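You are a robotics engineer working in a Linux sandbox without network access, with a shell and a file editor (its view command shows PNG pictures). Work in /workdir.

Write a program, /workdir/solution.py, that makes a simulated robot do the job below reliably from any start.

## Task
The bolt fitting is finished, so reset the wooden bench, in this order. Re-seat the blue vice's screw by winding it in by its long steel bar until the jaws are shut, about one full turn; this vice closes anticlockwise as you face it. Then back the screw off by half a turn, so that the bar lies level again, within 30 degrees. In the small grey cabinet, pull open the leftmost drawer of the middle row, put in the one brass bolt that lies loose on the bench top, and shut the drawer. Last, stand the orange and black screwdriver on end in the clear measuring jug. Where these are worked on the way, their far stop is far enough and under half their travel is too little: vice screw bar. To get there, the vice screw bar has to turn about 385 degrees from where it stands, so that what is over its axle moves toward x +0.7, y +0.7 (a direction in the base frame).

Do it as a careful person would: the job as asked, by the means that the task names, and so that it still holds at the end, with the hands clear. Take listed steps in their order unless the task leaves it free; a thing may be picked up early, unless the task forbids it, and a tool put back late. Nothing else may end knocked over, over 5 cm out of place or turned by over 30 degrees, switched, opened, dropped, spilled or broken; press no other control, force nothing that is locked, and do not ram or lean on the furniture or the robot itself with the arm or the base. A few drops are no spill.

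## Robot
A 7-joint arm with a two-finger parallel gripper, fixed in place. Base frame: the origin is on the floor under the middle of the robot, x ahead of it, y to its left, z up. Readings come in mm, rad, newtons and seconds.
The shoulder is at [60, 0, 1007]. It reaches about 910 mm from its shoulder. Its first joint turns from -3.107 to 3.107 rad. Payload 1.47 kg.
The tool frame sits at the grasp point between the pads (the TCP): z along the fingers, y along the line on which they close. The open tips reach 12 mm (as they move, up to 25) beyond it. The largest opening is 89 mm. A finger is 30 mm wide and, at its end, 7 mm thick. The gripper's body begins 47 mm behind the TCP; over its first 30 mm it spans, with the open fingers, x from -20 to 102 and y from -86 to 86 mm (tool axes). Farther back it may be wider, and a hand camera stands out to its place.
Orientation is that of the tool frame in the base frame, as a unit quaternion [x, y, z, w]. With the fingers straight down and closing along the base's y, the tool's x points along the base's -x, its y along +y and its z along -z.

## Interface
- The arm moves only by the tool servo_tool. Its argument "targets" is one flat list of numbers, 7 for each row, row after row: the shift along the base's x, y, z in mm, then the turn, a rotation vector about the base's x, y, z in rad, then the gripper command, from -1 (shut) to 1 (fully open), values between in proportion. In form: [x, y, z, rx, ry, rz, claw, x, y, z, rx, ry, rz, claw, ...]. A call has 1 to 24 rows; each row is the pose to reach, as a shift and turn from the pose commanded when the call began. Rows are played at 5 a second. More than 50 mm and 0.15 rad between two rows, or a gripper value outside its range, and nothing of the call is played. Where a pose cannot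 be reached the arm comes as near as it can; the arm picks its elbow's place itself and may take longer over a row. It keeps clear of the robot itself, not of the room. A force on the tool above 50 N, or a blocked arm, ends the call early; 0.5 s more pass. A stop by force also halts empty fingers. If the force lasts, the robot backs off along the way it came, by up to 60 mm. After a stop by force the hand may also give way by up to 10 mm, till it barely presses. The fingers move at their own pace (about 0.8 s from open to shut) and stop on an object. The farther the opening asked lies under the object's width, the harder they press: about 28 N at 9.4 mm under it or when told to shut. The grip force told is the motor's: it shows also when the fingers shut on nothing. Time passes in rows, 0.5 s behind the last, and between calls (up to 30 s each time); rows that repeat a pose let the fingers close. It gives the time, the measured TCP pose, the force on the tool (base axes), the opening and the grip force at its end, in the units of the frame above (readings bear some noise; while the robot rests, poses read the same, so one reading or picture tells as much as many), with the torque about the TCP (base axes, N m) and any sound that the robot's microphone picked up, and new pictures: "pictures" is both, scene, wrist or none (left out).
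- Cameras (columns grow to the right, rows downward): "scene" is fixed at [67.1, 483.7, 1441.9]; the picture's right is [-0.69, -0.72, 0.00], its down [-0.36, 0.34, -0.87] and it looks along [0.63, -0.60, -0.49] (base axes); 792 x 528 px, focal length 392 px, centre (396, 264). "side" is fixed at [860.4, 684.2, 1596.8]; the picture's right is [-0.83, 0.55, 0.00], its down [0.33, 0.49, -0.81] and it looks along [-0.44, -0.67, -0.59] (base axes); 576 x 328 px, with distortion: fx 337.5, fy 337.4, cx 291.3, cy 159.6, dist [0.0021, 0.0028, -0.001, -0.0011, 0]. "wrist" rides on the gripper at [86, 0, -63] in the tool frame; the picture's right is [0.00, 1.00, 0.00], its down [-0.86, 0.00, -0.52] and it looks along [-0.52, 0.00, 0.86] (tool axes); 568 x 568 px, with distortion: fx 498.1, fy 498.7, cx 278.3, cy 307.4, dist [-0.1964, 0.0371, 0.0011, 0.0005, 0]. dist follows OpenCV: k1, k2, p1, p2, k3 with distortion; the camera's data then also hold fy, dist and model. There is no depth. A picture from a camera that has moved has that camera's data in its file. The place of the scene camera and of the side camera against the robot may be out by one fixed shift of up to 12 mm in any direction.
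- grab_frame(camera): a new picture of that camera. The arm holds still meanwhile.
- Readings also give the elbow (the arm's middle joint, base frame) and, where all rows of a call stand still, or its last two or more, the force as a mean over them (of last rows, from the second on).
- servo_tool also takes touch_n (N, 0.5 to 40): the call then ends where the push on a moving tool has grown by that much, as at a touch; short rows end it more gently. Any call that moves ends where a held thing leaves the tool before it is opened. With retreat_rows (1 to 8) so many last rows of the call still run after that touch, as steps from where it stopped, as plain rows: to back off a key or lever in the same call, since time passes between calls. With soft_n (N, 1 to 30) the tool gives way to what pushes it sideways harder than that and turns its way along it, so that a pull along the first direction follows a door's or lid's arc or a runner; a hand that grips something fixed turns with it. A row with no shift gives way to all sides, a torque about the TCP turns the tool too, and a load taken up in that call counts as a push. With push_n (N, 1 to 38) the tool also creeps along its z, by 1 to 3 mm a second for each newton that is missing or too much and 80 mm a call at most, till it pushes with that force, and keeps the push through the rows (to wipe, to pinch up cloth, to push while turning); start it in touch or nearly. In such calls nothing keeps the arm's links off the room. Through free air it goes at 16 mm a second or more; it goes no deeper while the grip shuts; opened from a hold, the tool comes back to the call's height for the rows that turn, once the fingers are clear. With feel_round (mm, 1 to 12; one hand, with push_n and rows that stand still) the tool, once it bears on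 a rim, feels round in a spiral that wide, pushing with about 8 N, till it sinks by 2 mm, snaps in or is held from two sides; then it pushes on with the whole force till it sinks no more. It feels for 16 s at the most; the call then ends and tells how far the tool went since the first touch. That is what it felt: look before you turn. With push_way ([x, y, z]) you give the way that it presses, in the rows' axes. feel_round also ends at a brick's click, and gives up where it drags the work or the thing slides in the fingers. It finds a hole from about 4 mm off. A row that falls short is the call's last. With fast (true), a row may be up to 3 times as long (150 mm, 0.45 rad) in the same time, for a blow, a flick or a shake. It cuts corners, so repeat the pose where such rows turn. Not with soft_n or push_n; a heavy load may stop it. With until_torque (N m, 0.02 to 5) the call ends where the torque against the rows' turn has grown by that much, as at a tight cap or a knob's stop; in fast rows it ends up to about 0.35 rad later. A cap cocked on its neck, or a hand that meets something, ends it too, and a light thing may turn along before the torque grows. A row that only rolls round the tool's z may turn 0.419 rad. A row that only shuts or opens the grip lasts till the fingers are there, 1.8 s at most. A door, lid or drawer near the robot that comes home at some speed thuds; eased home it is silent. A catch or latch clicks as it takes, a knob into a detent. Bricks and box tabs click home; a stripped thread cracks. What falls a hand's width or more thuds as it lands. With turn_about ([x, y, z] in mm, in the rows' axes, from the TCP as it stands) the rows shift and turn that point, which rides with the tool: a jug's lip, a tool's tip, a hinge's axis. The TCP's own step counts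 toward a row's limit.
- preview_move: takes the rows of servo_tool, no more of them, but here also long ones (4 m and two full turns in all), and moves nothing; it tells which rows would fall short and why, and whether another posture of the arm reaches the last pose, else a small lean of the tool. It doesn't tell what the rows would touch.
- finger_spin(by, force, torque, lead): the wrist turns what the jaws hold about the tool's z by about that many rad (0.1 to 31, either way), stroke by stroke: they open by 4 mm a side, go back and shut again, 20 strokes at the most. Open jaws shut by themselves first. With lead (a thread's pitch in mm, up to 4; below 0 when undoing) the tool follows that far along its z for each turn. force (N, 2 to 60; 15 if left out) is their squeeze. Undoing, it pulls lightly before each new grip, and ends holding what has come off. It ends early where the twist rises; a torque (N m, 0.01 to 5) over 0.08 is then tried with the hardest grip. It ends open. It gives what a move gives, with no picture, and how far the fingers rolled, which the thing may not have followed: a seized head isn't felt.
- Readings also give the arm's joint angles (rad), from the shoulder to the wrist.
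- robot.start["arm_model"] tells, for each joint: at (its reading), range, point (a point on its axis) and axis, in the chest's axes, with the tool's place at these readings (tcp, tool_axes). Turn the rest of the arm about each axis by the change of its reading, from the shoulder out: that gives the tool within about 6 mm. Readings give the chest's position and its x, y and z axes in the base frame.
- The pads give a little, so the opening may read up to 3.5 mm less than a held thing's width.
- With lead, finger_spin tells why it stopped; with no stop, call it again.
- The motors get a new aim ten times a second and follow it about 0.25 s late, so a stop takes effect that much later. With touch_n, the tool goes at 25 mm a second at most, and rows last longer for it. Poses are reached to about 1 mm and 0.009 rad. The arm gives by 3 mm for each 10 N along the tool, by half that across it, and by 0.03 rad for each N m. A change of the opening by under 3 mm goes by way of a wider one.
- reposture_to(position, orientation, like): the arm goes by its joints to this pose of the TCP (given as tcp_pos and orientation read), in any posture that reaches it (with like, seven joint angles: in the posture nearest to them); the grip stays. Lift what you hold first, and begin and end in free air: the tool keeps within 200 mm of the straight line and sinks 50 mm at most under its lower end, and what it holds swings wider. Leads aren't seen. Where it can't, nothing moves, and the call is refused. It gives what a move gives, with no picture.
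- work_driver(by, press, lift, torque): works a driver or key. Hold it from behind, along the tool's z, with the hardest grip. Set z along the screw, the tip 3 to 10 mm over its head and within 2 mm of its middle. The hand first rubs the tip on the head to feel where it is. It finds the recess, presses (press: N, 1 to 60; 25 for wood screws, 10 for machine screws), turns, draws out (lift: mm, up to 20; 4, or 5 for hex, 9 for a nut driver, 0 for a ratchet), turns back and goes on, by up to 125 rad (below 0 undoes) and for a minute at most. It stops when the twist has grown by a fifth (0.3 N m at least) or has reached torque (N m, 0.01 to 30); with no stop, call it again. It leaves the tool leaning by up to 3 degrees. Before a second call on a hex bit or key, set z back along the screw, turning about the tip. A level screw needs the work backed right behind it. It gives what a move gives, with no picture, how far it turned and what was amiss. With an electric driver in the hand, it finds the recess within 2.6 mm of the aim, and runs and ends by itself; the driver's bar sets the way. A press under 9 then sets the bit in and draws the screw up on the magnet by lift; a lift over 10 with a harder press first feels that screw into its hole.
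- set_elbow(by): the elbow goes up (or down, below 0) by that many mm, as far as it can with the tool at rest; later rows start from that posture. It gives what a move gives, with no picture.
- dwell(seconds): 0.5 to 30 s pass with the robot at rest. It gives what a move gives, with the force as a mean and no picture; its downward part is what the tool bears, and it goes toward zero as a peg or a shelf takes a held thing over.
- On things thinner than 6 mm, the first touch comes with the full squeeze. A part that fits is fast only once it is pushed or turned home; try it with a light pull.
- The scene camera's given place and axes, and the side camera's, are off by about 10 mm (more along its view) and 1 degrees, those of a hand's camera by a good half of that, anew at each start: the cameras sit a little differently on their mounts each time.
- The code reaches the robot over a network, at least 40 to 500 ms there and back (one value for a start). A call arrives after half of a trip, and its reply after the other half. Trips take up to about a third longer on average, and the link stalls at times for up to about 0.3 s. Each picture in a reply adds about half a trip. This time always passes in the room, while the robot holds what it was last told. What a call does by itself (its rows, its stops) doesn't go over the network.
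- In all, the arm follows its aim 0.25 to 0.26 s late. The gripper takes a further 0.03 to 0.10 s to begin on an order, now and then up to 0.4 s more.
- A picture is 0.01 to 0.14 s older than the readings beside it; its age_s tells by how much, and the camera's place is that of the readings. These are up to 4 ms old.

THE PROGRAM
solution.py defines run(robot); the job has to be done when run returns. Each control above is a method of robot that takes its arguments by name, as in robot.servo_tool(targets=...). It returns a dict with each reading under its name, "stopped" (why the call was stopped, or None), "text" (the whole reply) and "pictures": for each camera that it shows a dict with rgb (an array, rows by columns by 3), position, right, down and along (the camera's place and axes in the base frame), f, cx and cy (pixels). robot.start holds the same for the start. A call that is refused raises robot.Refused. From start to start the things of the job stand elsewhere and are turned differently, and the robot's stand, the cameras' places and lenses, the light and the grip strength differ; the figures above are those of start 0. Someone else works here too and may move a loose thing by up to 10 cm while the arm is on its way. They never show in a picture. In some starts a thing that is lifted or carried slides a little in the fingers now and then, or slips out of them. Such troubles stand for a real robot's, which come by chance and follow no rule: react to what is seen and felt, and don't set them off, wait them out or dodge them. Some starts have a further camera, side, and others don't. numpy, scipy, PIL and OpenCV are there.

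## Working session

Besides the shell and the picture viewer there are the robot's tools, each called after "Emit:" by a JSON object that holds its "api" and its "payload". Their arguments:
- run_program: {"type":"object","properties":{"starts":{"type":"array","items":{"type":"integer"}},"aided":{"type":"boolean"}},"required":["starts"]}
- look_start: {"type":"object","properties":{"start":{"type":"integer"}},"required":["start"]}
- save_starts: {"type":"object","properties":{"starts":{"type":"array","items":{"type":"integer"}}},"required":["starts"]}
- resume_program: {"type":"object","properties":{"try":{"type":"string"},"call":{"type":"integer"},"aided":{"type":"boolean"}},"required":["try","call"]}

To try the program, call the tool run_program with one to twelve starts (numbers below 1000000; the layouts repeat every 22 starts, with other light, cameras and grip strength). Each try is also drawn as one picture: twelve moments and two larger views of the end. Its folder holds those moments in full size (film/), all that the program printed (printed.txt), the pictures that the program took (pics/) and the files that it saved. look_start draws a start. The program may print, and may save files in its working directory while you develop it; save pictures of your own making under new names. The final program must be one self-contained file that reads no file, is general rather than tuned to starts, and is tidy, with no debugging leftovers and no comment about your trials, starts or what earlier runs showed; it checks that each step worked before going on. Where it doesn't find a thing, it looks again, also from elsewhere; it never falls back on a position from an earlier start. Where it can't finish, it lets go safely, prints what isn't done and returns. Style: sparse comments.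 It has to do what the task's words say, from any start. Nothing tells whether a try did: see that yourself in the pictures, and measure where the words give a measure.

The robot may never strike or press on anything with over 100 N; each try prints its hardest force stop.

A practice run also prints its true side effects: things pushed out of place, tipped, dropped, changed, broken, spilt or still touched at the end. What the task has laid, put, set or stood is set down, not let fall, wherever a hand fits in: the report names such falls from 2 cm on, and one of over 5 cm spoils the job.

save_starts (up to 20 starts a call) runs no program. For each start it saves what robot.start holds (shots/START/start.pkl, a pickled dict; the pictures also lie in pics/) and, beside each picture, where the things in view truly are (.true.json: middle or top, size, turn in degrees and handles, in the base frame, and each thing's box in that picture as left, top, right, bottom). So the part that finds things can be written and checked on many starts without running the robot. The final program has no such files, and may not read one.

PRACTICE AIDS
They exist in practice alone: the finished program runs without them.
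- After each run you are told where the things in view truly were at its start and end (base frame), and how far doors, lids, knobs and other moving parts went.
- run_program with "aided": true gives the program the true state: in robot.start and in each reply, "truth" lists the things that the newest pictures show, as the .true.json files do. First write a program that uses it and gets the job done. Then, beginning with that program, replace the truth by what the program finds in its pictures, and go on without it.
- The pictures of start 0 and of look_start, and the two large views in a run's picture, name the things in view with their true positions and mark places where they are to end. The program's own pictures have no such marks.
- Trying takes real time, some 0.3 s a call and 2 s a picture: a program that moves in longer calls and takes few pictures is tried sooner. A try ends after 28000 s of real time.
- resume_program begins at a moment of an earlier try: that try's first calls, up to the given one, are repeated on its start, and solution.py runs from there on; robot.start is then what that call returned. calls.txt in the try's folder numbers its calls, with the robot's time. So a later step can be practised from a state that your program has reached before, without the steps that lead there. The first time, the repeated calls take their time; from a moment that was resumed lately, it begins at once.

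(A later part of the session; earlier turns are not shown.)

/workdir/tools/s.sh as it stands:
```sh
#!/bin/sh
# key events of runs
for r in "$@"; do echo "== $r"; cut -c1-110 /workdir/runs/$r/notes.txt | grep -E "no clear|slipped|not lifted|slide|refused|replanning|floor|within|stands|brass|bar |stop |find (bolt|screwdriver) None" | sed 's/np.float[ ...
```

```bash
cd /workdir && cat src/f_job.py
```

```text
# ---------------------------------------------------------------- the vice

class ViceWork:
    """The shut fingers push the bar round like a peg. Angles run anticlockwise from the right, as one faces the vice."""
    RADIUS, DEPTH, WIND = 56.0, 17.0, 385.0

    def __init__(self, arm, scene):
        self.arm, self.scene, self.vice = arm, scene, scene.vice

    def peg(self, rot, angle, wound, out=0.0):
        a = np.radians(angle)
        crossing = self.vice.at(BAR_X + SCREW_PITCH * wound / 360, -self.RADIUS * np.cos(a),
                                SCREW_HEIGHT + self.RADIUS * np.sin(a))
        return crossing + rot[:, 2] * (self.DEPTH - tip_reach(0) - out), rot

    def options(self, angle):
        vice, hand = self.vice, hand_spheres(0)
        for yaw, pitch, roll in product((0, 10, -10, 17, -17, 24, -24, 30, -30), (0, 12), (0, 90, -90)):
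            rot = turn(UP, yaw) @ turn(vice.y, pitch) @ turn(vice.x, roll) @ axes_from(vice.x, UP)
            poses = [self.peg(rot, angle, 0, 70)] + [self.peg(rot, angle + a, 0) for a in range(0, 361, 45)]
            yield Option(poses, abs(yaw) / 25 + pitch / 30 + abs(roll) / 200, hand[hand[:, 2] < -15], half=7 if roll else 15)

    def enter(self, angle, wound):
        """Puts the peg in beside the bar; gives the tool's axes and the peg's lag behind a level bar."""
        self.arm.grip(0.0)
        option = self.arm.reach(self.options(angle), "the vice's bar", margin=2)
        rot = option.poses[0][1]
        if not self.arm.line(*self.peg(rot, angle, wound), touch_n=6):
            self.arm.line(*option.poses[0])
            raise Trouble("the fingers met something on the way in beside the bar")
        return rot, np.degrees(np.arcsin((option.half + 4.5) / self.RADIUS))

    def circle(self, rot, start, end, wound, force):
        """Moves the peg round and gives the angle that it got to; wound gives the screw's turn for a peg angle."""
        arm, angles = self.arm, np.linspace(start, end, int(abs(end - start) // 10) + 2)[1:]
        for part in np.array_split(angles, len(angles) // 16 + 1):
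            arm.follow([self.peg(rot, a, wound(a)) for a in part], touch_n=force)
            if arm.stopped:
                _, y, z = self.vice.local(arm.pos + rot[:, 2] * (tip_reach(0) - self.DEPTH))
                return part.mean() + wrap(np.degrees(np.arctan2(z - SCREW_HEIGHT, -y)) - part.mean(), 360)
        return end

    def leave(self, rot, angle, away, wound):
        angle = self.circle(rot, angle, angle + away, lambda a: wound, 15)
        self.arm.line(*self.peg(rot, angle, wound, 70))

    def read_bar(self):
        views = []
        for aside, pitch in ((0, 22), (-20, 40), (20, 10)):
            views += self.scene.look_at(self.vice.at(BAR_X, 0, SCREW_HEIGHT), self.vice.yaw + np.radians(aside), pitch, 300)
            angle, clearness = bar_angle(views, self.vice) if views else (0, 0)
            note("bar", angle, clearness)
            if clearness > 2.5:
                return angle
        raise Trouble("the vice's bar can't be made out")

    def wind_in(self):
        first = 180 - self.read_bar()
        self.rot, self.lag = self.enter(first - 65, 0)

        def wound(angle):
            return np.clip(angle + self.lag - first, 0, self.WIND)

        expected, self.angle = first + self.WIND - self.lag, first - 65
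        for force in (14, 24):
            self.angle = self.circle(self.rot, self.angle, expected + 50, wound, force)
            note("stop", self.angle, expected, self.arm.force)
            if self.angle > expected - 15:
                break
        if not self.arm.stopped or abs(self.angle - expected) > 35:
            self.leave(self.rot, self.angle, -20, wound(self.angle))
            raise Trouble("the jaws didn't come to a stop after about one turn")

    def back_off(self):
        end, left = self.angle + 2 * self.lag - 362, self.WIND - 180
        angle = self.circle(self.rot, self.angle, end, lambda a: left + np.clip(a - end, 0, 180), 30)
        self.leave(self.rot, angle, 25, left)
        if abs(angle - end) > 45:
            raise Trouble("the screw doesn't turn back")
        for _ in range(3):
            tilt = self.read_bar()
            if abs(tilt) < 14:
                return
            rot, lag = self.enter(90 - tilt, left)
            angle = self.circle(rot, 90 - tilt, 90 + np.sign(tilt) * (90 - lag), lambda a: left, 20)
            self.leave(rot, angle, -25 * np.sign(tilt), left)
        raise Trouble("the bar doesn't lie level")


# ---------------------------------------------------------------- the drawer

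class DrawerWork:
    OPENING, PULL = 72.0, 120.0

    def __init__(self, arm, scene):
        self.arm, self.scene, self.cabinet = arm, scene, scene.cabinet
        self.out, self.home = 0.0, None

    def options(self, pulling):
        cabinet = self.cabinet
        for tilt, camera in ((15, 1), (8, 1), (22, 1), (15, -1), (28, -1), (40, -1)):
            rot, t = turn(cabinet.y, tilt) @ axes_from(cabinet.x, UP * camera), np.radians(tilt)
            face = cabinet.at(-15 * np.sin(t), DRAWER_Y, TAB_HEIGHT - 8 * np.tan(t)) - rot[:, 2] * tip_reach(self.OPENING)
            outs = (self.out + 45, 20) + ((self.PULL + 45,) if pulling else ())
            yield Option([(face - cabinet.x * out, rot) for out in outs], abs(tilt - 15) / 20 + (camera < 0),
                         hand_spheres(self.OPENING), face=face)

    def press_home(self, pulling):
        """Presses on the drawer's front, a finger on each side of the tab; gives how far short of shut it stopped."""
        arm = self.arm
        arm.grip(self.OPENING)
        with suppress(Missing):
            self.scene.locate("jug")
        option = arm.reach(self.options(pulling), "the drawer", margin=2, without=("drawer",))
        arm.line(option.face + self.cabinet.x * 10, step=12, touch_n=7)
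        note("face", (option.face - arm.pos) @ self.cabinet.x, arm.force, arm.stopped)
        return (option.face - arm.pos) @ self.cabinet.x if arm.stopped else -np.inf

    def note_out(self, out):
        self.out = max(out, 0.0)
        low, high = (-self.out - 16, DRAWER_Y - 46, DRAWER_FLOOR - 4), (0, DRAWER_Y + 46, DRAWER_TOP)
        self.arm.room.things["drawer"] = Box(self.cabinet, low, high)
        self.scene.screens["drawer"] = self.cabinet.at(corners(low, high))

    def open(self):
        arm, outward = self.arm, -self.cabinet.x
        for _ in range(4):
            self.home = self.press_home(pulling=True)
            self.note_out(0.0)
            if abs(self.home) < 9:
                arm.shift(outward * (tip_reach(TAB_WIDTH) - tip_reach(self.OPENING) + 3))
                start = arm.pos
                with suppress(Slipped):
                    if arm.seize(TAB_WIDTH - 6, TAB_WIDTH + 4):
                        note("tab", arm.width, arm.force)
                        arm.shift(outward * self.PULL, step=12, touch_n=25)
                self.note_out((arm.pos - start) @ outward)
                note("pulled", self.out, arm.width, arm.force)
            done = arm.held and self.out > self.PULL - 12
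            arm.grip(self.OPENING)
            arm.shift(outward * 40)
            if done:
                return
        raise Trouble("the drawer doesn't come open")

    def shut(self):
        for _ in range(3):
            short = self.press_home(pulling=False) - self.home
            self.arm.shift(-self.cabinet.x * 50)
            self.note_out(short)
            if abs(short) < 3:
                return
        raise Trouble("the drawer doesn't go home")


# ---------------------------------------------------------------- loose things

class Fetching:
    """Picks up one loose thing. Where the hand has no room for a proper grip, it first slides the thing clear."""
    name = shape = spine = opening = None

    def __init__(self, arm, scene):
        self.arm, self.scene = arm, scene
        self.grip = self.taken_from = None

    def tool_at(self, place):
        return place.at(self.grip[0]), place.axes @ self.grip[1]

    def approach(self, place):
        """Goes over the thing; tells whether for a proper grip or only for a hold."""
        self.arm.grip(self.opening)
        with suppress(Blocked):
            return self.arm.reach(self.grips(place), "the " + self.name, margin=7, without=(self.name,)), True
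        return self.arm.reach(self.holds(place), "the " + self.name, margin=3, without=(self.name,), clutter=12), False

    def pick(self):
        """Finds the thing afresh, looks once more from just above it, shuts the fingers on it and lifts it."""
        arm, scene = self.arm, self.scene
        for _ in range(8):
            place, views = scene.locate(self.name)
            scene.recheck("jug", views)
            option, proper = self.approach(place)
            arm.grip(option.opening)
            seen, share = self.shape.fit(scene.screened(scene.snap()), place, 2, 0.05)
            turned = seen.yaw - place.yaw
            note("seen", seen.origin - place.origin, np.degrees(turned), round(share, 2))
            if share < 0.15 or np.linalg.norm(seen.origin - place.origin) > 8 or abs(turned) > 0.15:
                continue
            swing = turn(UP, np.degrees(turned))
            above, down = ((seen.origin + swing @ (p - place.origin), swing @ r) for p, r in option.poses)
            arm.line(*above)
            if self.descend(option, *down) and arm.seize(*option.widths, option.widths[0] if option.widths[0] > 40 else 0):
                note("held", arm.width, arm.force)
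                self.grip, self.taken_from = (seen.local(arm.pos), seen.axes.T @ arm.rot), seen
                arm.room.things.pop(self.name, None)
                if proper:
                    arm.carry(seen.at(self.spine[:, :3]), self.spine[:, 3])
                    arm.shift(UP * 8)
                    arm.line((above[0] + down[0]) / 2)
                    return
                self.slide_clear(seen)
            note("not lifted", arm.width, arm.force)
            self.let_go(option.opening)
        raise Trouble("the %s can't be gripped" % self.name)

    def let_go(self, opening):
        arm = self.arm
        arm.load = ()
        arm.grip(opening)
        arm.shift(-arm.rot[:, 2] * 80)

    def slides(self, place):
        arm, scene = self.arm, self.scene
        for lead, way, far, yaw in product((0, 70), CIRCLE[::2], (60, 110, 170), (0, 45, -45)):
            first = Place(place.at(lead, 0, 0), place.yaw)
            end = Place(first.origin + way * far, place.yaw + np.radians(yaw))
            under = np.array([p.at(self.spine[:, :3] * [1, 1, 0]) for p in (first, end)])
            grip = next(self.grips(end))
            room = hand_clearance(arm.room, *grip.poses[1], grip.hand[grip.hand[:, 4] == 0])
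            if scene.bench.local(under[1])[:, 0].min() > 40 and room > 12:
                swept = np.linspace(*under, 6)[2:, :, None] + CIRCLE[::4] * 20
                cost = (lead + far + abs(yaw)) / 100 + max(40 - room, 0) / 15
                cost += 8 * (1 - seen_mean(scene.overview, on_wood, swept, otherwise=0.7).mean())
                yield Option([self.tool_at(p) for p in (place, first, end)], cost, arm.hand, place=end)

    def slide_clear(self, place):
        arm, centres = self.arm, place.at(self.spine[:, :3])
        free = np.min([thing.distance(centres) for thing in arm.room.things.values()], axis=0)
        arm.carry(centres, np.minimum(self.spine[:, 3], free - 4))
        for option in arm.choose(self.slides(place), margin=0.5, seeds=(), clutter=12)[:1]:
            note("slide", option.cost, option.gap, option.place.origin - place.origin)
            for pos, rot in option.poses:
                if not arm.line(pos + UP, rot, step=12, swing=0.06, touch_n=6):
                    break
            self.scene.remember(self.name, Place(option.place.origin + arm.pos - option.poses[-1][0], option.place.yaw))
            return
        raise Trouble("the %s is hemmed in" % self.name)

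    def put_back(self):
        arm = self.arm
        pos, rot = self.tool_at(self.taken_from)
        if np.linalg.norm(arm.pos - pos) > 5:
            poses = [(pos - rot[:, 2] * 60, rot), (pos + UP * 8, rot)]
            arm.reach([Option(poses, 0, hand_spheres(arm.width))], "where the %s lay" % self.name, margin=0)
            if arm.line(*poses[1], touch_n=4):
                arm.line(pos - UP * 3, step=3, touch_n=3)
        self.let_go(arm.width + 15)

    def lost(self):
        """After a slip, the thing is first looked for under the hand."""
        note("slipped", self.arm.pos)
        spot = np.clip(self.scene.bench.local(self.arm.tip)[:2], self.scene.low + 50, self.scene.high - 50)
        self.scene.loose[self.name] = Place(self.scene.bench.at(*spot, 0), 0)


class BoltWork(Fetching):
    name, shape, opening = "bolt", BOLT, 30.0
    spine = np.array([(x, 0, 4, 6) for x in (-20, 0, 20)], float)

    def __init__(self, arm, scene, drawer):
        super().__init__(arm, scene)
        self.drawer, self.cabinet = drawer, scene.cabinet

    def pinches(self, bolt, skew, pitch, offset, opening, widths, cost):
        """The fingers' lowest corners come down beside the bolt, offset from its middle; a negative pitch raises the camera."""
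        for flip in (0, 180):
            along = heading(bolt.yaw + np.radians(flip + skew))
            rot = turn(np.cross(UP, along), pitch) @ axes_from(-UP, along)
            down = bolt.origin + np.sign(pitch) * (along * offset - rot[:, 0] * 15) - rot[:, 2] * tip_reach(opening)
            yield Option([(down - rot[:, 2] * 90, rot), (down, rot)], cost, hand_spheres(opening), opening=opening, widths=widths)

    def grips(self, bolt):
        for skew, pitch in product((0, 18, -18), (0, 7, -7, 13, -13)):
            yield from self.pinches(bolt, skew, pitch, 4, 26 + abs(skew) / 3, (3, 12), abs(skew) / 12 + abs(pitch) / 10)

    def holds(self, bolt):
        """Slanting in along the bolt, or else lightly from end to end."""
        for skew, pitch, offset in product((0, 15, -15, 30, -30), (0, 22, -22, -35, -45, -55, -62), (3, 12)):
            cost = (abs(skew) + offset + abs(pitch)) / 25
            yield from self.pinches(bolt, skew, pitch, offset, 20 + abs(skew) / 4, (3, 12), cost)
        for pitch in (0, 12, -12, 20, -20, 27, -27):
            yield from self.pinches(bolt, 90, pitch, 0, 66.0, (46, 55), 2.5 + abs(pitch) / 8)

    def descend(self, option, pos, rot):
        """The fingertips feel for the bench and shut just over it."""
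        arm = self.arm
        if arm.line(pos - rot[:, 2] * 10, rot, touch_n=4):
            arm.line(pos - UP * 8, step=3, touch_n=3)
        note("bench", arm.pos[2] - pos[2], arm.force)
        if not arm.stopped or abs(arm.pos[2] - pos[2]) > 5:
            return False
        arm.shift(UP * 0.5 - rot[:, 2] * (tip_reach(option.widths[0] + 3) - tip_reach(option.opening)))
        return True

    def places(self, spare):
        """Down into the drawer, with so much room to its front wall."""
        cabinet, load, hand = self.cabinet, self.arm.load, self.arm.hand
        spot = cabinet.at((load[:, 0] + load[:, 3]).max() + spare - self.drawer.out, DRAWER_Y, DRAWER_FLOOR)
        for yaw, pitch in product((0, 8, -8, 16, -16), (0, 7, 14)):
            rot = turn(UP, yaw) @ turn(cabinet.y, -pitch) @ axes_from(-UP, -cabinet.x)
            poses = [(spot + UP * height - rot[:, 2] * tip_reach(6), rot) for height in (125, 25)]
            yield Option(poses, abs(yaw) / 12 + pitch / 12, hand)

    def lay_in_drawer(self):
        arm = self.arm
        for spare in (13, 24, 6):
            above, down = arm.reach(self.places(spare), "the open drawer", margin=3, without=("drawer",)).poses
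            if arm.line(down[0] + UP * 15, step=20, touch_n=4):
                arm.line(down[0] - UP * 25, step=4, touch_n=3)
            height = self.cabinet.local(arm.tip)[2] - DRAWER_FLOOR
            note("over floor", height, arm.force)
            if height < 45:
                arm.shift(UP * 1.5)
                arm.grip(13.0)
                arm.load = ()
            arm.line(*above)
            if not arm.held:
                return
        raise Trouble("the fingers don't get down into the drawer")

    def brass_in_drawer(self):
        """How many square millimetres of brass show on the drawer's floor."""
        cabinet, out = self.cabinet, self.drawer.out
        self.arm.grip(MAX_OPENING)
        views = self.scene.look_at(cabinet.at(-out / 2, DRAWER_Y, DRAWER_FLOOR), cabinet.yaw, 75, 330)
        floor = cabinet.at(grid(np.arange(4 - out, 20), DRAWER_Y + np.arange(-41, 42), [DRAWER_FLOOR + 4]))
        return float((seen_mean(views, brass, floor) > 0).sum()) if views else np.nan

    def stow(self):
        """Done when more brass shows in the drawer, or when the bolt was let go in there and is gone from the bench."""
        before, laid = self.brass_in_drawer(), False
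        for _ in range(5):
            try:
                self.pick()
                self.lay_in_drawer()
                laid = True
            except Slipped:
                self.lost()
                laid = False
            except Missing:
                if laid:
                    return
                raise
            after = self.brass_in_drawer()
            note("brass", before, after)
            if after > before + 80:
                return
        raise Trouble("the bolt doesn't show in the drawer")


class DriverWork(Fetching):
    name, shape, spine, opening = "screwdriver", DRIVER, DRIVER_SPINE, 58.0
    TIP_OFFSET, LEAN = 25.0, 8.5

    def pinch(self, driver, at, tilt, lean, camera, opening, widths, cost):
        rot = turn(driver.y, -tilt) @ turn(driver.x, lean) @ axes_from(-UP, -camera * driver.x)
        tips = np.vstack([corners((-15, -w / 2 - 7, tip_reach(w)), (15, w / 2 + 7, tip_reach(w))) for w in (opening, widths[0])])
        down = driver.at(at, 0, DRIVER_AXIS) + rot[:, 2] * (2.5 - DRIVER_AXIS - (tips @ rot[2]).min()) / rot[2, 2]
        return Option([(down - rot[:, 2] * 100, rot), (down, rot)], cost, hand_spheres(opening), opening=opening, widths=widths)

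    def grips(self, driver):
        """The fingers take the handle's end and slant toward the tip, the camera behind them."""
        for tilt, at, lean, opening in product((12, 20, 5, 28), (-72, -64, -78), (0, 9, -9), (58.0, 48.0)):
            cost = abs(tilt - 12) / 12 + abs(at + 72) / 10 + abs(lean) / 8 + (58 - opening) / 12
            yield self.pinch(driver, at, tilt, lean, 1, opening, (26, 37), cost)

    def holds(self, driver):
        """By the shaft."""
        for at, tilt, lean, camera in product((30, 55, 78), (0, 18, -18, 32, -32), (0, 14, -14, 26, -26), (1, -1)):
            yield self.pinch(driver, at, tilt, lean, camera, 24.0, (2.5, 10), at / 60 + abs(tilt) / 20 + abs(lean) / 12)

    def descend(self, option, pos, rot):
        return self.arm.line(pos, rot, step=20, touch_n=4) or self.arm.pos[2] - pos[2] < 3

    def upright(self, tip, lean, facing):
        """The tool's pose for the tip at this point and the shaft leaning by this vector, in degrees."""
        pos, rot = self.grip
        axes = axes_from(-heading(facing), -UP)
        axes = Rotation.from_rotvec(np.radians(np.cross(UP, lean))).as_matrix() @ axes
        return tip + axes @ (pos - [DRIVER_TIP, 0, DRIVER_AXIS]), axes @ rot

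    def insertions(self, jug, slants):
        """Each begins with the handle slanting ahead, so that the camera looks down past it at the jug."""
        spot, level = jug.at(-self.TIP_OFFSET, 0, JUG_FLOOR), jug.at(0, 0, JUG_HEIGHT + 22)
        hands = {wider: hand_spheres(self.arm.width + wider, self.arm.load) for wider in (26, 12)}
        for aside, (back, first) in product((0, 15, -15, 30, -30, 45, -45, 65, -65), ((255, 42), (200, 52), (120, 10))):
            facing = bearing(jug.origin - self.scene.axis) + np.radians(aside)
            ahead = heading(facing)
            start = self.upright(level - ahead * back, ahead * first, facing)
            down = [self.upright(spot + UP * 12, ahead * 0, facing), self.upright(spot + UP * 4, -jug.x * 3, facing)]
            for toward, slant, offset in slants:
                way = heading(facing + np.radians(toward))
                entry = [self.upright(level + way * offset, way * slant, facing)]
                if slant > 15:
                    entry.append(self.upright(level - way * 20 - UP * 85, way * slant * 0.55, facing))
                for wider, hand in hands.items():
                    cost = abs(aside) / 40 + slant / 15 + (255 - back) / 80 + (26 - wider) / 14
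                    yield Option([start] + entry + down, cost, hand, facing=facing, spot=spot, wider=wider)

    def face_jug(self, jug):
        """The screwdriver is to go in upright or, where something hangs over the jug, slanting in under it."""
        room = dict(margin=4, without=("jug", "spout"), extra=[Cone(jug.origin, JUG_FOOT, JUG_RIM, JUG_HEIGHT, hollow=True)])
        with suppress(Blocked):
            return self.arm.reach(self.insertions(jug, [(0, 0, 0), (0, 15, -22), (180, 12, 20)]), "the jug", **room)
        slants = list(product((180, 135, -135, 90, -90), (25, 42), [25]))
        return self.arm.reach(self.insertions(jug, slants), "the jug", **room)

    def insert(self, option, jug, trusted):
        """Lowers the tip to the jug's floor, leans the handle into the spout and lets go; or else comes out again."""
        arm, passed, low = self.arm, [option.poses[0]], option.poses[-2]
        for pose in option.poses[1:-1]:
            if not arm.line(*pose, step=20, touch_n=2.5):
                break
            passed.append(pose)
        else:
            arm.shift(-UP * 35, step=3, touch_n=2)
        height = arm.pos[2] - low[0][2] + 12
        note("floor", height, arm.force, arm.stopped)
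        if arm.stopped and len(passed) >= len(option.poses) - 2 and -20 < height < 24 and (trusted or self.within(jug)):
            arm.line(*self.upright(option.spot + UP * (height + 0.5), -jug.x * self.LEAN, option.facing), swing=0.04)
            arm.grip(arm.width + option.wider)
            arm.load = ()
            arm.shift(-arm.rot[:, 2] * 60 + UP * 10, step=15)
            return True
        for pose in reversed(passed):
            arm.line(*pose, step=15)
        return False

    def within(self, jug):
        contrast = outline_contrast(self.scene.snap(), jug)
        note("within", round(contrast, 2))
        return contrast > 0.45

    def stand_in_jug(self):
        scene, trusted = self.scene, False
        for _ in range(6):
            jug = scene.loose["jug"]
            option = self.face_jug(jug)
            seen = scene.recheck("jug", scene.snap())
            there = trusted if seen is None else np.linalg.norm(seen.origin - jug.origin) < 8
            if there and self.insert(option, jug, trusted):
                scene.loose["jug"] = jug
                return
            trusted = np.linalg.norm(scene.locate("jug")[0].origin - jug.origin) < 8
        raise Trouble("the screwdriver doesn't go into the jug")

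    def stands(self):
        scene, jug, views = self.scene, self.scene.loose["jug"], []
        self.arm.room.things["standing"] = Cone(jug.origin + UP * 130, 65, 100, 85)
        for aside, pitch in ((-20, 45), (25, 30), (0, 60)):
            views += scene.look_at(jug.at(0, 0, 150), bearing(jug.origin - scene.axis) + np.radians(aside), pitch, 400)
            butt = butt_over(views, jug) if len(views) > 1 else None
            if butt is not None:
                note("stands", jug.local(butt))
                return True
        return False

    def stand(self):
        for _ in range(6):
            self.arm.room.things.pop("standing", None)
            self.scene.locate("jug")
            try:
                self.pick()
                self.stand_in_jug()
            except Slipped:
                self.lost()
            if self.stands():
                return
        raise Trouble("the screwdriver doesn't show standing in the jug")


# ---------------------------------------------------------------- the job

class Job:
    STEPS = ["winding the vice shut", "backing its screw off", "opening the drawer", "putting the bolt in",
             "shutting the drawer", "standing the screwdriver in the jug"]

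    def __init__(self, robot):
        self.arm = Arm(robot, Room())
        self.scene = Scene(self.arm)
        self.done, self.fetching = 0, []

    def work(self):
        arm, scene = self.arm, self.scene
        scene.survey()
        vice, drawer = ViceWork(arm, scene), DrawerWork(arm, scene)
        bolt, driver = self.fetching = BoltWork(arm, scene, drawer), DriverWork(arm, scene)
        for step in (vice.wind_in, vice.back_off, drawer.open, bolt.stow, drawer.shut, driver.stand):
            step()
            self.done += 1

    def let_go(self):
        """Puts back what is carried and takes the hand away."""
        arm, carried = self.arm, [work for work in self.fetching if work.grip is not None]
        if arm.held and carried:
            carried[-1].put_back()
        elif arm.held:
            arm.grip(arm.width + 15)
        if self.scene.bench is not None:
            self.scene.look_at(self.scene.bench.at(150, (self.scene.low + self.scene.high)[1] / 2, 0), self.scene.bench.yaw, 70, 520)


def run(robot):
    job = Job(robot)
    try:
        job.work()
        print("Done: the bench is reset.")
    except (Trouble, robot.Refused) as error:
        print("Stopped: %s. Not done: %s." % (error, "; ".join(Job.STEPS[job.done:])))
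        with suppress(Trouble, robot.Refused):
            job.let_go()
```

```bash
cd /workdir && sh tools/s.sh 033_start108 033_start109 033_start111 033_start116 033_start118 033_start124
```

```text
== 033_start108
reach a place to look from no clear way to a place to look from;bar 25.5 12.6;reach the vice's bar cost 0.7 2.2 gap 8.8 [ 1.5  1.   0.7  1.4 -2.   2.   2.2];stop 520.3 519.1 [ 0.3 -1.   2.6];bar 0.0 15.0;over floor 24.9 [-0.1  0.1  0. ];brass 558.0 849.0;floor -3.1 [-0.5  0.5 -0.4] STOP;within 1.3;stands [-56.9   0.2 192.4];
Done: the bench is reset.
== 033_start109
bar 25.5 15.0;reach the vice's bar cost 0.0 0.9 gap 15.0 [ 1.   0.8 -0.   1.5 -1.4  1.7  2.3];stop 519.9 519.1 [ 0.3 -0.3  1.1];bar 1.5 14.6;over floor 27.3 [0.7 0.1 0.2];brass 567.0 874.0;reach the screwdriver no clear way to the screwdriver;slide 1.9 10.0 [30. 52.  0.];not lifted 5.9 [-0.8 -0.4  0. ];floor -3.8 [0.5 0.5 0.6] STOP;within 1.3;stands [-58.3  -2.2 194.1];
Done: the bench is reset.
== 033_start111
bar 25.5 15.0;reach the vice's bar cost 1.4 2.8 gap 11.9 [ 1.7  0.2  0.   2.4 -1.   1.8 -2. ];stop 521.7 527.6 [-0.1 -0.4  1.1];bar 18.0 12.9;reach the vice's bar cost 1.4 2.8 gap 12.1 [ 1.7  0.2  0.   2.5 -1.   1.8 -2. ];bar -7.5 14.7;over floor 24.6 [0.1 0.1 0.5];brass 612.0 895.0;floor -0.4 [0.1 0.4 0.9] STOP;within 0.0;floor -0.5 [ 0.5 -0.1  0.6] STOP;stands [-61.8  -2.3 195.9];
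Done: the bench is reset.
== 033_start116
bar 25.5 9.3;reach the vice's bar cost 0.0 1.1 gap 15.0 [ 1.   1.  -0.   1.2 -1.4  1.7  2.2];stop 521.1 519.1 [0. 0. 1.];bar 3.0 14.6;reach the bolt no clear way to the bolt;slide 1.3 7.0 [-110.    0.    0.];not lifted 5.3 [ 0.   0.7 -0.2];over floor 23.8 [0.6 0.  0.9];brass 592.0 861.0;floor -5.8 [ 0.  -0.6 -0.6] STOP;within 1.3;stands [-53.4   2.1 191.1];
Done: the bench is reset.
== 033_start118
bar 25.5 15.0;reach the vice's bar cost 0.0 0.9 gap 15.0 [ 1.1  0.7 -0.   1.7 -1.3  1.8  2.4];stop 520.3 519.1 [ 0.6 -0.4  0.4];bar 0.0 12.0;over floor 24.8 [-0.6  0.2 -0.1];brass 539.0 799.0;reach the screwdriver no clear way to the screwdriver;slide 2.1 4.0 [-112.6   65.     0. ];not lifted 5.9 [ 0.2  0.1 -0.8];floor -1.1 [-0.5  1.   1.3] STOP;within 1.2;stands [-60.3  -3.7 194. ];
Done: the bench is reset.
== 033_start124
bar 25.5 13.6;reach the vice's bar cost 0.0 0.9 gap 15.0 [ 1.2  0.9 -0.   1.4 -1.3  1.8  2.3];stop 519.8 519.1 [-0.9  0.   1.8];bar 1.5 9.9;over floor 25.5 [ 0.4  0.1 -0.1];brass 565.0 840.0;reach the screwdriver no clear way to the screwdriver;slide 2.4 5.7 [-106.5   52.3    0. ];not lifted 6.2 [ 0.2  0.5 -0.9];floor -3.9 [0.7 0.8 1.1] STOP;within 1.3;stands [-62.  -3. 194.];
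Done: the bench is reset.
```

View /workdir/runs/033_start111/film.png

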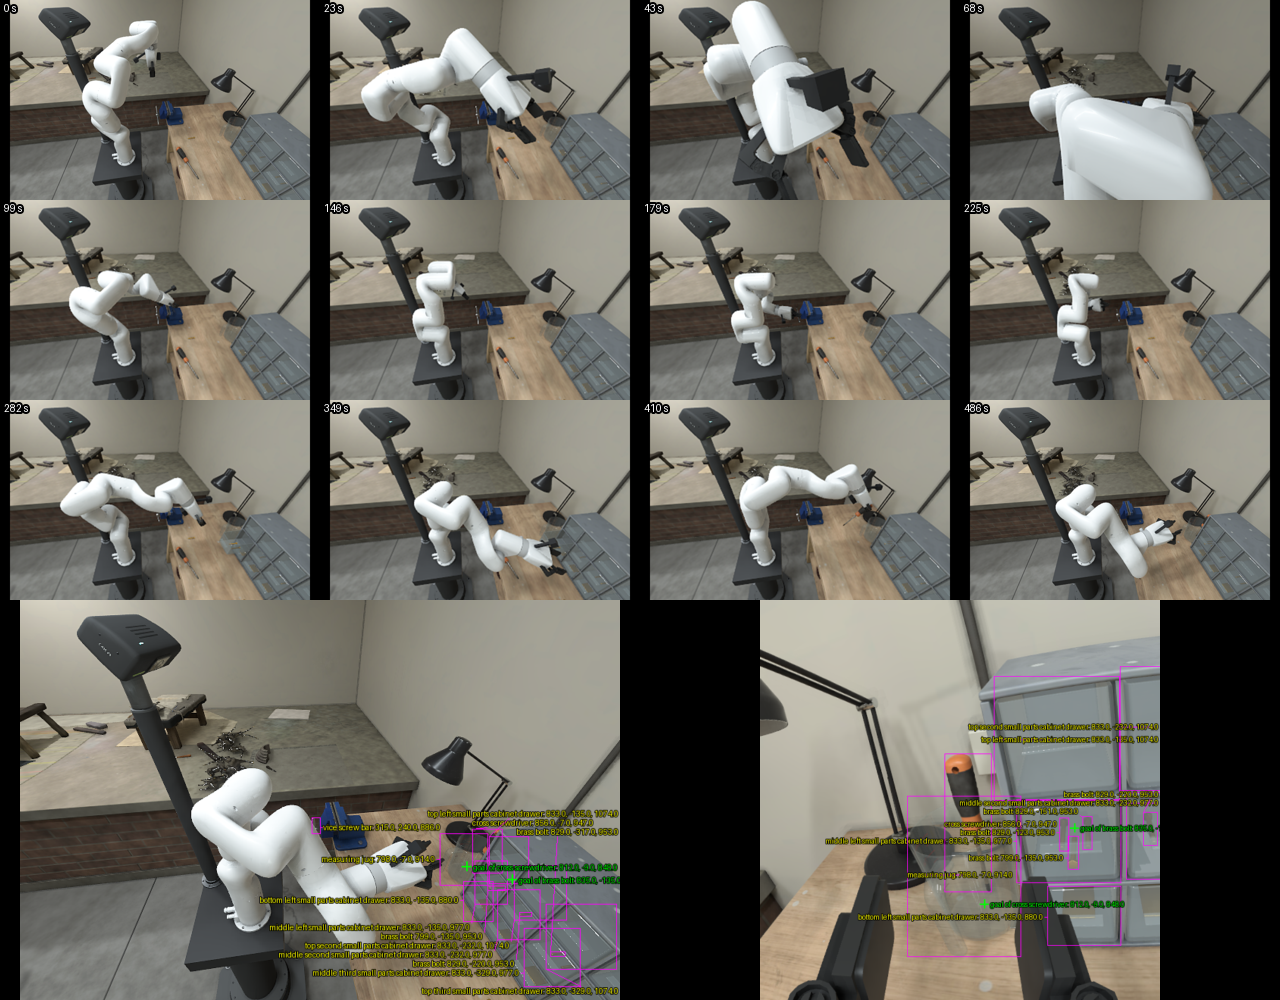

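```bash
cd /workdir && cat src/c_camera.py src/e_scene.py
```

```text
# ---------------------------------------------------------------- pictures

class Mount:
    """What the pictures tell about the hand camera itself: its true seat, and how it renders the bench's wood."""

    def __init__(self):
        self.shift, self.twist = np.zeros(3), np.eye(3)
        self.wood = np.log([160.0, 130.0, 103.0])


class View:
    """An undistorted picture from the hand camera, with the hand and what it holds masked out."""
    SIZE, FOCAL = 640, 480.0
    MIDDLE = (SIZE - 1) / 2

    def __init__(self, picture, mount, pos, rot, parts):
        self.mount, self.given_eye = mount, np.array(picture["position"], float)
        self.given_axes = np.column_stack([picture[k] for k in ("right", "down", "along")])
        lens = [[picture["f"], 0, picture["cx"]], [0, picture.get("fy", picture["f"]), picture["cy"]], [0, 0, 1]]
        ideal = [[self.FOCAL, 0, self.MIDDLE], [0, self.FOCAL, self.MIDDLE], [0, 0, 1]]
        maps = cv2.initUndistortRectifyMap(np.array(lens, float), np.array(picture.get("dist", np.zeros(5)), float), None,
                                           np.array(ideal), (self.SIZE, self.SIZE), cv2.CV_32FC1)
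        rgb = np.ascontiguousarray(picture["rgb"], np.uint8)
        self.rgb = cv2.remap(rgb, *maps, cv2.INTER_CUBIC, borderMode=cv2.BORDER_REPLICATE)
        self.valid = cv2.erode(cv2.remap(np.ones(rgb.shape[:2], np.uint8), *maps, cv2.INTER_NEAREST), np.ones((5, 5)))
        for part in parts:
            centres = pos + part[:, :3] @ rot.T
            radii = self.FOCAL * (part[:, 3] + 7) / np.maximum(self.depth(centres), 45)
            outline = self.project(centres)[:, None] + radii[:, None, None] * CIRCLE[:, :2]
            cv2.fillConvexPoly(self.valid, cv2.convexHull(np.int32(outline).reshape(-1, 2)), 0)
        self.made = {}

    def without(self, solids):
        other = copy(self)
        other.valid, other.made = self.valid.copy(), {tone: self.feature(tone)}
        for solid in solids:
            if (self.depth(solid) > 20).all():
                cv2.fillConvexPoly(other.valid, cv2.convexHull(np.int32(self.project(solid))), 0)
        return other

    @property
    def eye(self):
        return self.given_eye + self.given_axes @ self.mount.shift

    @property
    def axes(self):
        return self.given_axes @ self.mount.twist

    def depth(self, points):
        return (points - self.eye) @ self.axes[:, 2]

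    def project(self, points):
        d = (points - self.eye) @ self.axes
        return np.clip(self.MIDDLE + self.FOCAL * d[..., :2] / np.maximum(d[..., 2:], 1.0), -2e4, 2e4)

    def sights(self, pixels):
        flat = (np.asarray(pixels, float) - self.MIDDLE) / self.FOCAL
        return unit(np.concatenate([flat, np.ones_like(flat[..., :1])], -1))

    def on_level(self, pixels, z):
        rays = self.sights(pixels) @ self.axes.T
        return self.eye + rays * (z - self.eye[2]) / np.minimum(rays[..., 2:], -1e-3)

    def feature(self, make):
        if make not in self.made:
            self.made[make] = np.float32(make(self))
        return self.made[make]

    def sample(self, image, points):
        """The image at these points of the room; NaN where the picture doesn't show them."""
        pixels = np.float32(self.project(points)).reshape(-1, 2)
        rows = np.resize(pixels, (len(pixels) // 1000 + 1, 1000, 2))
        values, seen = (cv2.remap(i, rows, None, cv2.INTER_LINEAR) for i in (image, self.valid))
        values = np.float32(values).reshape(seen.size, *image.shape[2:])
        values[seen.ravel() == 0] = np.nan
        return values[:len(pixels)].reshape(points.shape[:-1] + image.shape[2:])


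def keypoints(view):
    image = cv2.cvtColor(view.rgb, cv2.COLOR_RGB2GRAY)
    found, marks = cv2.SIFT_create(900, contrastThreshold=0.012).detectAndCompute(image, view.valid)
    if not found:
        return np.zeros((0, 130))
    return np.hstack([[k.pt for k in found], np.sqrt(marks / marks.sum(axis=1, keepdims=True))])


class Matches:
    """Points that two of the views share."""

    def __init__(self, views):
        sides = [], []
        for a, b in combinations(views, 2):
            ka, kb = a.feature(keypoints), b.feature(keypoints)
            if min(len(ka), len(kb)) < 2 or np.linalg.norm(a.eye - b.eye) < 60:
                continue
            pairs = [(m.queryIdx, m.trainIdx) for m, n in cv2.BFMatcher().knnMatch(ka[:, 2:], kb[:, 2:], 2)
                     if m.distance < 0.8 * n.distance]
            for side, view, keys, index in zip(sides, (a, b), (ka, kb), zip(*pairs)):
                side += [(*view.given_eye, *view.given_axes.ravel(), *view.sights(p), *view.rgb[int(p[1]), int(p[0])])
                         for p in keys[list(index), :2]]
        if len(sides[0]) < 20:
            raise Trouble("the pictures have too little in common to measure with")
        self.sides, self.mount = np.array(sides), views[0].mount
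        self.seat = np.r_[self.mount.shift, 500 * Rotation.from_matrix(self.mount.twist).as_rotvec()]

    def rays(self, seat):
        axes = self.sides[..., 3:12].reshape(2, -1, 3, 3)
        sights = self.sides[..., 12:15] @ Rotation.from_rotvec(seat[3:6] / 500).as_matrix().T
        return self.sides[..., :3] + axes @ seat[:3], np.einsum("snij,snj->sni", axes, sights)

    def meet(self, seat):
        """Where the pairs of rays meet, and by how many pixels they miss each other."""
        eye, ray = self.rays(seat)
        normal, span = np.cross(*ray), eye[1] - eye[0]
        size = np.linalg.norm(normal, axis=-1) + 1e-9
        far = (np.cross(span, ray[::-1]) * normal).sum(-1) / size ** 2
        miss = View.FOCAL * (span * normal).sum(-1) / size / np.hypot(*far)
        return (eye + ray * far[..., None]).mean(axis=0), np.where((far > 150).all(axis=0), miss, 99.0)

    def bench_points(self, gate, spread):
        """The warm-coloured points near the robot, at the level where most of them lie."""
        points, miss = self.meet(self.seat)
        colour = np.log(self.sides[0, :, 15:] + 4)
        warm = (np.abs(miss) < gate) & (colour[:, 0] - colour[:, 2] > 0.15) & (points[:, 2] > 600)
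        warm &= np.hypot(points[:, 0], points[:, 1]) < 1100
        if warm.sum() < 8:
            raise Trouble("the bench top isn't seen")
        z = points[warm, 2]
        level = z[np.argmax(np.exp(-((z[:, None] - z[::3]) / spread) ** 2).sum(axis=1))]
        return points[warm][np.abs(z - level) < 2 * spread]

    def calibrate(self):
        """Finds the camera's true seat and the bench's height."""
        def fit(errors, x, scales):
            for scale in scales:
                weights = 1 / np.sqrt(1 + (errors(x) / scale) ** 2) / np.sqrt(1 + (errors(x) / (3 * scale)) ** 2)
                x = least_squares(lambda x: np.r_[errors(x) * weights / scale, 0.2 * x[:6]], x).x
            return x

        def apart_on_bench(x):
            eye, ray = self.rays(x)
            far = (x[6] - eye[..., 2]) / np.minimum(ray[..., 2], -0.05)
            spots = eye + ray * far[..., None]
            return (View.FOCAL * (spots[0] - spots[1])[:, :2] / np.hypot(*far)[:, None]).ravel()

        self.seat = fit(lambda x: self.meet(x)[1], self.seat, (6, 3, 2, 1, 0.6, 0.5))
        x = np.r_[self.seat, np.median(self.bench_points(2, 3)[:, 2])]
        x = fit(lambda x: np.r_[self.meet(x)[1], apart_on_bench(x)], x, (0.6, 0.6, 0.6))
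        self.mount.shift, self.mount.twist = x[:3], Rotation.from_rotvec(x[3:6] / 500).as_matrix()
        return float(x[6])


def tone(view):
    """Redness, yellowness and lightness, as logarithms and against the bench's wood."""
    r, g, b = np.moveaxis(np.log(cv2.GaussianBlur(np.float32(view.rgb), (0, 0), 0.7) + 6) - view.mount.wood, -1, 0)
    return np.dstack([r - g, g - b, (r + g + b) / 3])


def corners(low, high):
    return np.array(list(product(*zip(low, high))), float)


def cover(view, image, solids):
    """The image's sum over what these convex solids cover; each is its corners and its paint, from 0 to 1."""
    if not all(paint for _, paint in solids):
        solids = sorted(solids, key=lambda solid: -np.linalg.norm(solid[0].mean(axis=0) - view.eye))
    points = np.concatenate([points for points, _ in solids])
    if view.depth(points).min() < 40:
        return 0.0
    pixels = view.project(points)
    (x0, y0), (x1, y1) = np.clip([pixels.min(axis=0) - 2, pixels.max(axis=0) + 3], 0, View.SIZE).astype(int)
    if x0 == x1 or y0 == y1:
        return 0.0
    canvas, pixels = np.zeros((y1 - y0, x1 - x0), np.uint8), np.int32((pixels - [x0, y0]) * 16)
    for points, paint in solids:
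        cv2.fillConvexPoly(canvas, cv2.convexHull(pixels[:len(points)]), 255 * paint, cv2.LINE_AA, 4)
        pixels = pixels[len(points):]
    return float(np.vdot(np.float32(canvas), image[y0:y1, x0:x1])) / 255


def climb(score, start, steps, precision=0.03):
    """The parameters near start that score best, and that score."""
    start, steps = np.array(start, float), np.array(steps, float)
    simplex = np.vstack([np.zeros(len(start)), np.eye(len(start))])
    best = minimize(lambda x: -score(start + x * steps), simplex[0], method="Nelder-Mead",
                    options=dict(initial_simplex=simplex, xatol=precision, fatol=np.inf, maxfev=120 * len(start)))
    return start + best.x * steps, -best.fun


def seen_mean(views, make, points, least=1, otherwise=0.0):
    """A feature's mean over the views that show each point."""
    values = np.array([view.sample(view.feature(make), points) for view in views])
    count = np.isfinite(values).sum(axis=0)
    return np.where(count >= least, np.nansum(values, axis=0) / np.maximum(count, 1), otherwise)


def grid(xs, ys, zs):
    return np.stack(np.meshgrid(xs, ys, zs, indexing="ij"), -1).astype(float)


# ---------------------------------------------------------------- looking

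class Scene:
    """What is known of the bench and its things, and the looking that keeps it up to date."""
    FINDERS = {"bolt": find_bolt, "screwdriver": find_driver, "jug": find_jug}

    def __init__(self, arm):
        self.arm, self.room, self.mount = arm, arm.room, Mount()
        self.axis = arm.kin.shoulder * [1, 1, 0]
        self.screens, self.loose, self.jug_views = {}, {}, []
        self.vice = self.cabinet = self.bench = self.overview = self.low = self.high = None

    def snap(self):
        arm = self.arm
        picture = arm.robot.grab_frame(camera="wrist")["pictures"]["wrist"]
        parts = fingers(max(arm.width, 0.0)) + ([arm.load] if len(arm.load) else [])
        return [View(picture, self.mount, arm.pos, arm.rot, parts)]

    def look_from(self, stances):
        """A view from the best stance that the arm can take, if any; each is eye, target, roll and cost."""
        options = [Option([camera_pose(eye, target, roll)], cost, self.arm.hand) for eye, target, roll, cost in stances]
        try:
            self.arm.reach(options, "a place to look from", margin=20)
        except Blocked:
            return []
        return self.snap()

    def look_at(self, target, yaw, pitch, distance):
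        opaque = [self.room.things[name] for name in ("cabinet", "drawer", "lamp") if name in self.room.things]
        stances = []
        for aside, steeper, farther in product((0, 20, -20, 45, -45), (0, -12, 10, -28), (1, 1.3)):
            down = np.radians(min(pitch + steeper, 88))
            eye = target + distance * farther * (UP * np.sin(down) - heading(yaw + np.radians(aside)) * np.cos(down))
            sight = np.linspace(eye, target + unit(eye - target) * 70, 10)
            cost = abs(aside) / 30 + abs(steeper) / 15 + 2 * (farther - 1)
            cost += 3 * any(thing.distance(sight).min() < 10 for thing in opaque)
            stances += [(eye, target, roll, cost + abs(roll) / 60) for roll in (0, 40, -40)]
        return self.look_from(stances)

    def sweep(self, azimuths, outward=150):
        views, height = [], UP * (self.arm.kin.shoulder[2] + 460)
        for way in map(heading, np.radians(azimuths)):
            eyes = [(self.axis + way * r + height, abs(r - 450) / 100) for r in (450, 490, 400)]
            views += self.look_from([(eye, eye + way * outward - UP * 300, 0, cost) for eye, cost in eyes])
        return views

    def take_wood(self, views, points):
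        colours = np.concatenate([view.sample(np.float32(view.rgb), points).reshape(-1, 3) for view in views])
        self.mount.wood = np.log(np.nanmedian(colours, axis=0) + 6)
        for view in views:
            view.made = {keypoints: view.feature(keypoints)}

    def survey(self):
        arm, shoulder = self.arm, self.arm.kin.shoulder
        unknown = dict(near=Beyond(shoulder, 300, min(shoulder[2] + 170, arm.pos[2] - 50)),
                       far=Beyond(shoulder, 620, shoulder[2] + 340))
        side, views = 1 if arm.pos[1] > 0 else -1, []
        for azimuths, outward in ((range(87, -88, -29), 130), (range(-105, 106, 30), 200), (range(96, -97, -32), 60)):
            self.room.bench, self.room.things = None, dict(unknown)
            views += self.sweep(side * np.array(azimuths), outward)
            with suppress(Trouble):
                self.first_sight(views)
                views += self.ring()
                self.measure(views)
                break
        else:
            raise Trouble("the bench with the vice and the cabinet can't be made out")
        for name in unknown:
            del self.room.things[name]
        self.note("jug", self.screened(views), self.low, self.high)
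        views += self.look_at(self.cabinet.at(-230, 30, 0), self.bench.yaw, 82, 480)
        views += self.look_at(self.cabinet.at(0, DRAWER_Y, 100), self.cabinet.yaw, 30, 380)
        views += self.look_at(self.vice.at(40, 0, 60), self.vice.yaw, 55, 350)
        self.measure(views)
        self.overview, self.jug_views = self.screened(views), []
        for name in self.FINDERS:
            self.note(name, self.overview, self.low, self.high)

    def first_sight(self, views):
        """The vice by its colour; then the cabinet, which stands behind the bench's edge with wood before it."""
        def on_bench(spot):
            before = spot * [1, 1, 0] + UP * top + grid(range(-330, -130, 20), range(-150, 151, 30), [0]) @ vice.axes.T
            return vice.local(spot)[0] > BENCH_EDGE + 80 and seen_mean(views, on_wood, before).mean() > 0.2

        points = Matches(views).bench_points(15, 15)
        self.take_wood(views, points[:, None] + CIRCLE * 25)
        top, middle = np.median(points[:, 2]), np.median(points, axis=0)
        vice = VICE.find(views, top, bearing(middle - self.axis) + np.radians(range(-100, 101, 25)),
                         lambda spot: np.linalg.norm(spot - self.arm.kin.shoulder) < 1000)
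        cabinet = vice and CABINET.find(views, top, vice.yaw + np.radians([-25, 0, 25]), on_bench)
        if cabinet is None:
            raise Trouble("the vice or the cabinet isn't seen")
        self.vice, self.cabinet = vice, cabinet

    def ring(self):
        """Views of the middle of the work from round about, with the camera rolled, so as to calibrate it."""
        middle = (self.vice.at(VICE.middle) + self.cabinet.at(0, DRAWER_Y, 170)) / 2
        facing, height, views = bearing(middle - self.axis), self.arm.kin.shoulder[2] + 460, []
        for aside, roll, rise in ((45, 60, 10), (0, 0, 60), (0, -80, -30), (-45, -60, 10)):
            views += self.look_from([(self.axis + heading(facing + np.radians(aside * k)) * 400 + UP * (height + rise),
                                      middle, roll * m, 2 - k - m) for k in (1, 0.7, 0.4) for m in (1, 0.7)])
        return views

    def measure(self, views):
        """Calibrates the camera on these views, then places the fixed things and what the arm must keep off."""
        top = Matches(views).calibrate()
        self.take_wood(views, Place([*self.cabinet.origin[:2], top], self.cabinet.yaw).at(
            grid(np.arange(-350, -10, 10), np.arange(-80, 420, 10), [0])))
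        for step in (15, 3):
            (self.vice, self.cabinet), shares = zip(*(shape.fit(views, Place([*place.origin[:2], top], place.yaw), step)
                                                      for shape, place in ((VICE, self.vice), (CABINET, self.cabinet))))
        note("shares", *np.round(shares, 2).astype(str), top)
        if min(shares) < 0.5:
            raise Trouble("the vice or the cabinet doesn't show where it seemed to be")
        self.furnish()
        shade = find_lamp(views, self.bench, (140, self.low[1], 250), (*self.high, 500))
        if shade is not None:
            self.room.things["lamp"] = Cloud(np.vstack([shade + self.bench.x * d for d in range(0, 300, 15)]), 6)

    def furnish(self):
        vice, cabinet, things = self.vice, self.cabinet, self.room.things
        self.bench = bench = Place(vice.at(BENCH_EDGE, 0, 0), vice.yaw)
        self.screens = {"cabinet": cabinet.at(corners(*CABINET_SIZE))}
        self.screens.update({k: vice.at(points) for k, (points, _) in enumerate(VICE.layers[0][1])})
        extent = bench.local(np.vstack(list(self.screens.values())))
        back, right, left = extent[:, 0].max() + 50, extent[:, 1].min() - 60, extent[:, 1].max() + 40
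        self.low, self.high = np.array([0.0, right]), np.array([back, left])
        self.room.bench = Box(bench, (0, -3000, -900), (3000, 3000, 0))
        things.update(cabinet=Box(cabinet, (-16, -198, 0), CABINET_SIZE[1]),
                      vice=Box(vice, (30, -84, 0), (184, 84, 128)), slide=Box(vice, (4, -37, 30), (40, 37, 100)),
                      bar=Box(vice, (-22, -90, SCREW_HEIGHT - 90), (-3, 90, SCREW_HEIGHT + 90)),
                      hub=Box(vice, (-33, -15, SCREW_HEIGHT - 15), (4, 15, SCREW_HEIGHT + 15)),
                      wall=Box(bench, (back, -3000, -900), (3000, 3000, 2000)),
                      right=Box(bench, (-20, -3000, -900), (3000, right, 340)),
                      left=Box(bench, (-3000, left + 200, -900), (3000, 3000, 120)))

    def screened(self, views):
        return [view.without(self.screens.values()) for view in views]

    def note(self, name, views, low, high):
        """Looks for a loose thing in these views, within this part of the bench, and remembers where it is."""
        low, high = np.maximum(low, self.low), np.minimum(high, self.high)
        place = self.FINDERS[name](views, Area(self.bench, low, high)) if views and (high > low + 20).all() else None
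        if place is not None and name == "jug":
            self.remember_jug(place, views)
        elif place is not None:
            self.remember(name, place)
        return place

    def remember(self, name, place):
        self.loose[name] = place
        if name == "screwdriver":
            self.room.things[name] = Cloud(place.at(DRIVER_SPINE[:, :3]), 15)

    def remember_jug(self, place, views):
        """The clear jug shows faintly, so all views of it count together for as long as it stays where it is."""
        stayed = "jug" in self.loose and np.linalg.norm(place.origin - self.loose["jug"].origin) < 8
        self.jug_views = (self.jug_views[-16:] if stayed else []) + views
        self.loose["jug"] = place = turned_jug(self.jug_views, place.origin) if stayed else place
        ways = handle_ways(self.jug_views, place)
        note("jug", place.origin, np.degrees(place.yaw), len(ways), len(self.jug_views))
        self.room.things.update(jug=Cone(place.origin, JUG_FOOT + 1, JUG_RIM + 1, JUG_HEIGHT),
                                spout=Cloud(np.vstack([way.at(JUG_SPOUT) for way in ways]), 13),
                                handle=Cloud(np.vstack([way.at(JUG_HANDLE) for way in ways]), 13))

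    def recheck(self, name, views, reach=130):
        if name not in self.loose:
            return None
        middle, reach = self.bench.local(self.loose[name].origin)[:2], reach + (110 if name == "screwdriver" else 50)
        return self.note(name, self.screened(views), middle - reach, middle + reach)

    def locate(self, name):
        """Where a loose thing is now: looks where it was last seen, then over the whole bench."""
        for wide in (False, True, True):
            if wide or name not in self.loose:
                self.search(name)
            if name not in self.loose:
                continue
            found = None
            for aside, pitch, distance in ((0, 72, 380), (35, 58, 450)):
                target = self.loose[name].origin + UP * (60 if name == "jug" else 0)
                views = self.look_at(target, bearing(target - self.axis) + np.radians(aside), pitch, distance)
                found = self.recheck(name, views) or found
                if found and (name != "jug" or len(self.jug_views) > 1):
                    break
            if found:
                return self.loose[name], views
            del self.loose[name]
        raise Missing("the %s can't be found" % name)

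    def search(self, name):
        views, lean = [], self.arm.random.uniform(-0.5, 0.5)
        spots = [self.bench.at(*(self.low + (self.high - self.low) * share), 0)
                 for share in ((0.45, 0.5), (0.5, 0.75), (0.2, 0.7), (0.2, 0.45), (0.25, 0.2), (0.5, 0.3))]
        for k, spot in enumerate(spots):
            views += self.screened(self.look_at(spot, bearing(spot - self.axis) + lean, (60, 75)[k % 2], 520))
            if k >= 2 and self.note(name, views, self.low, self.high):
                return
```

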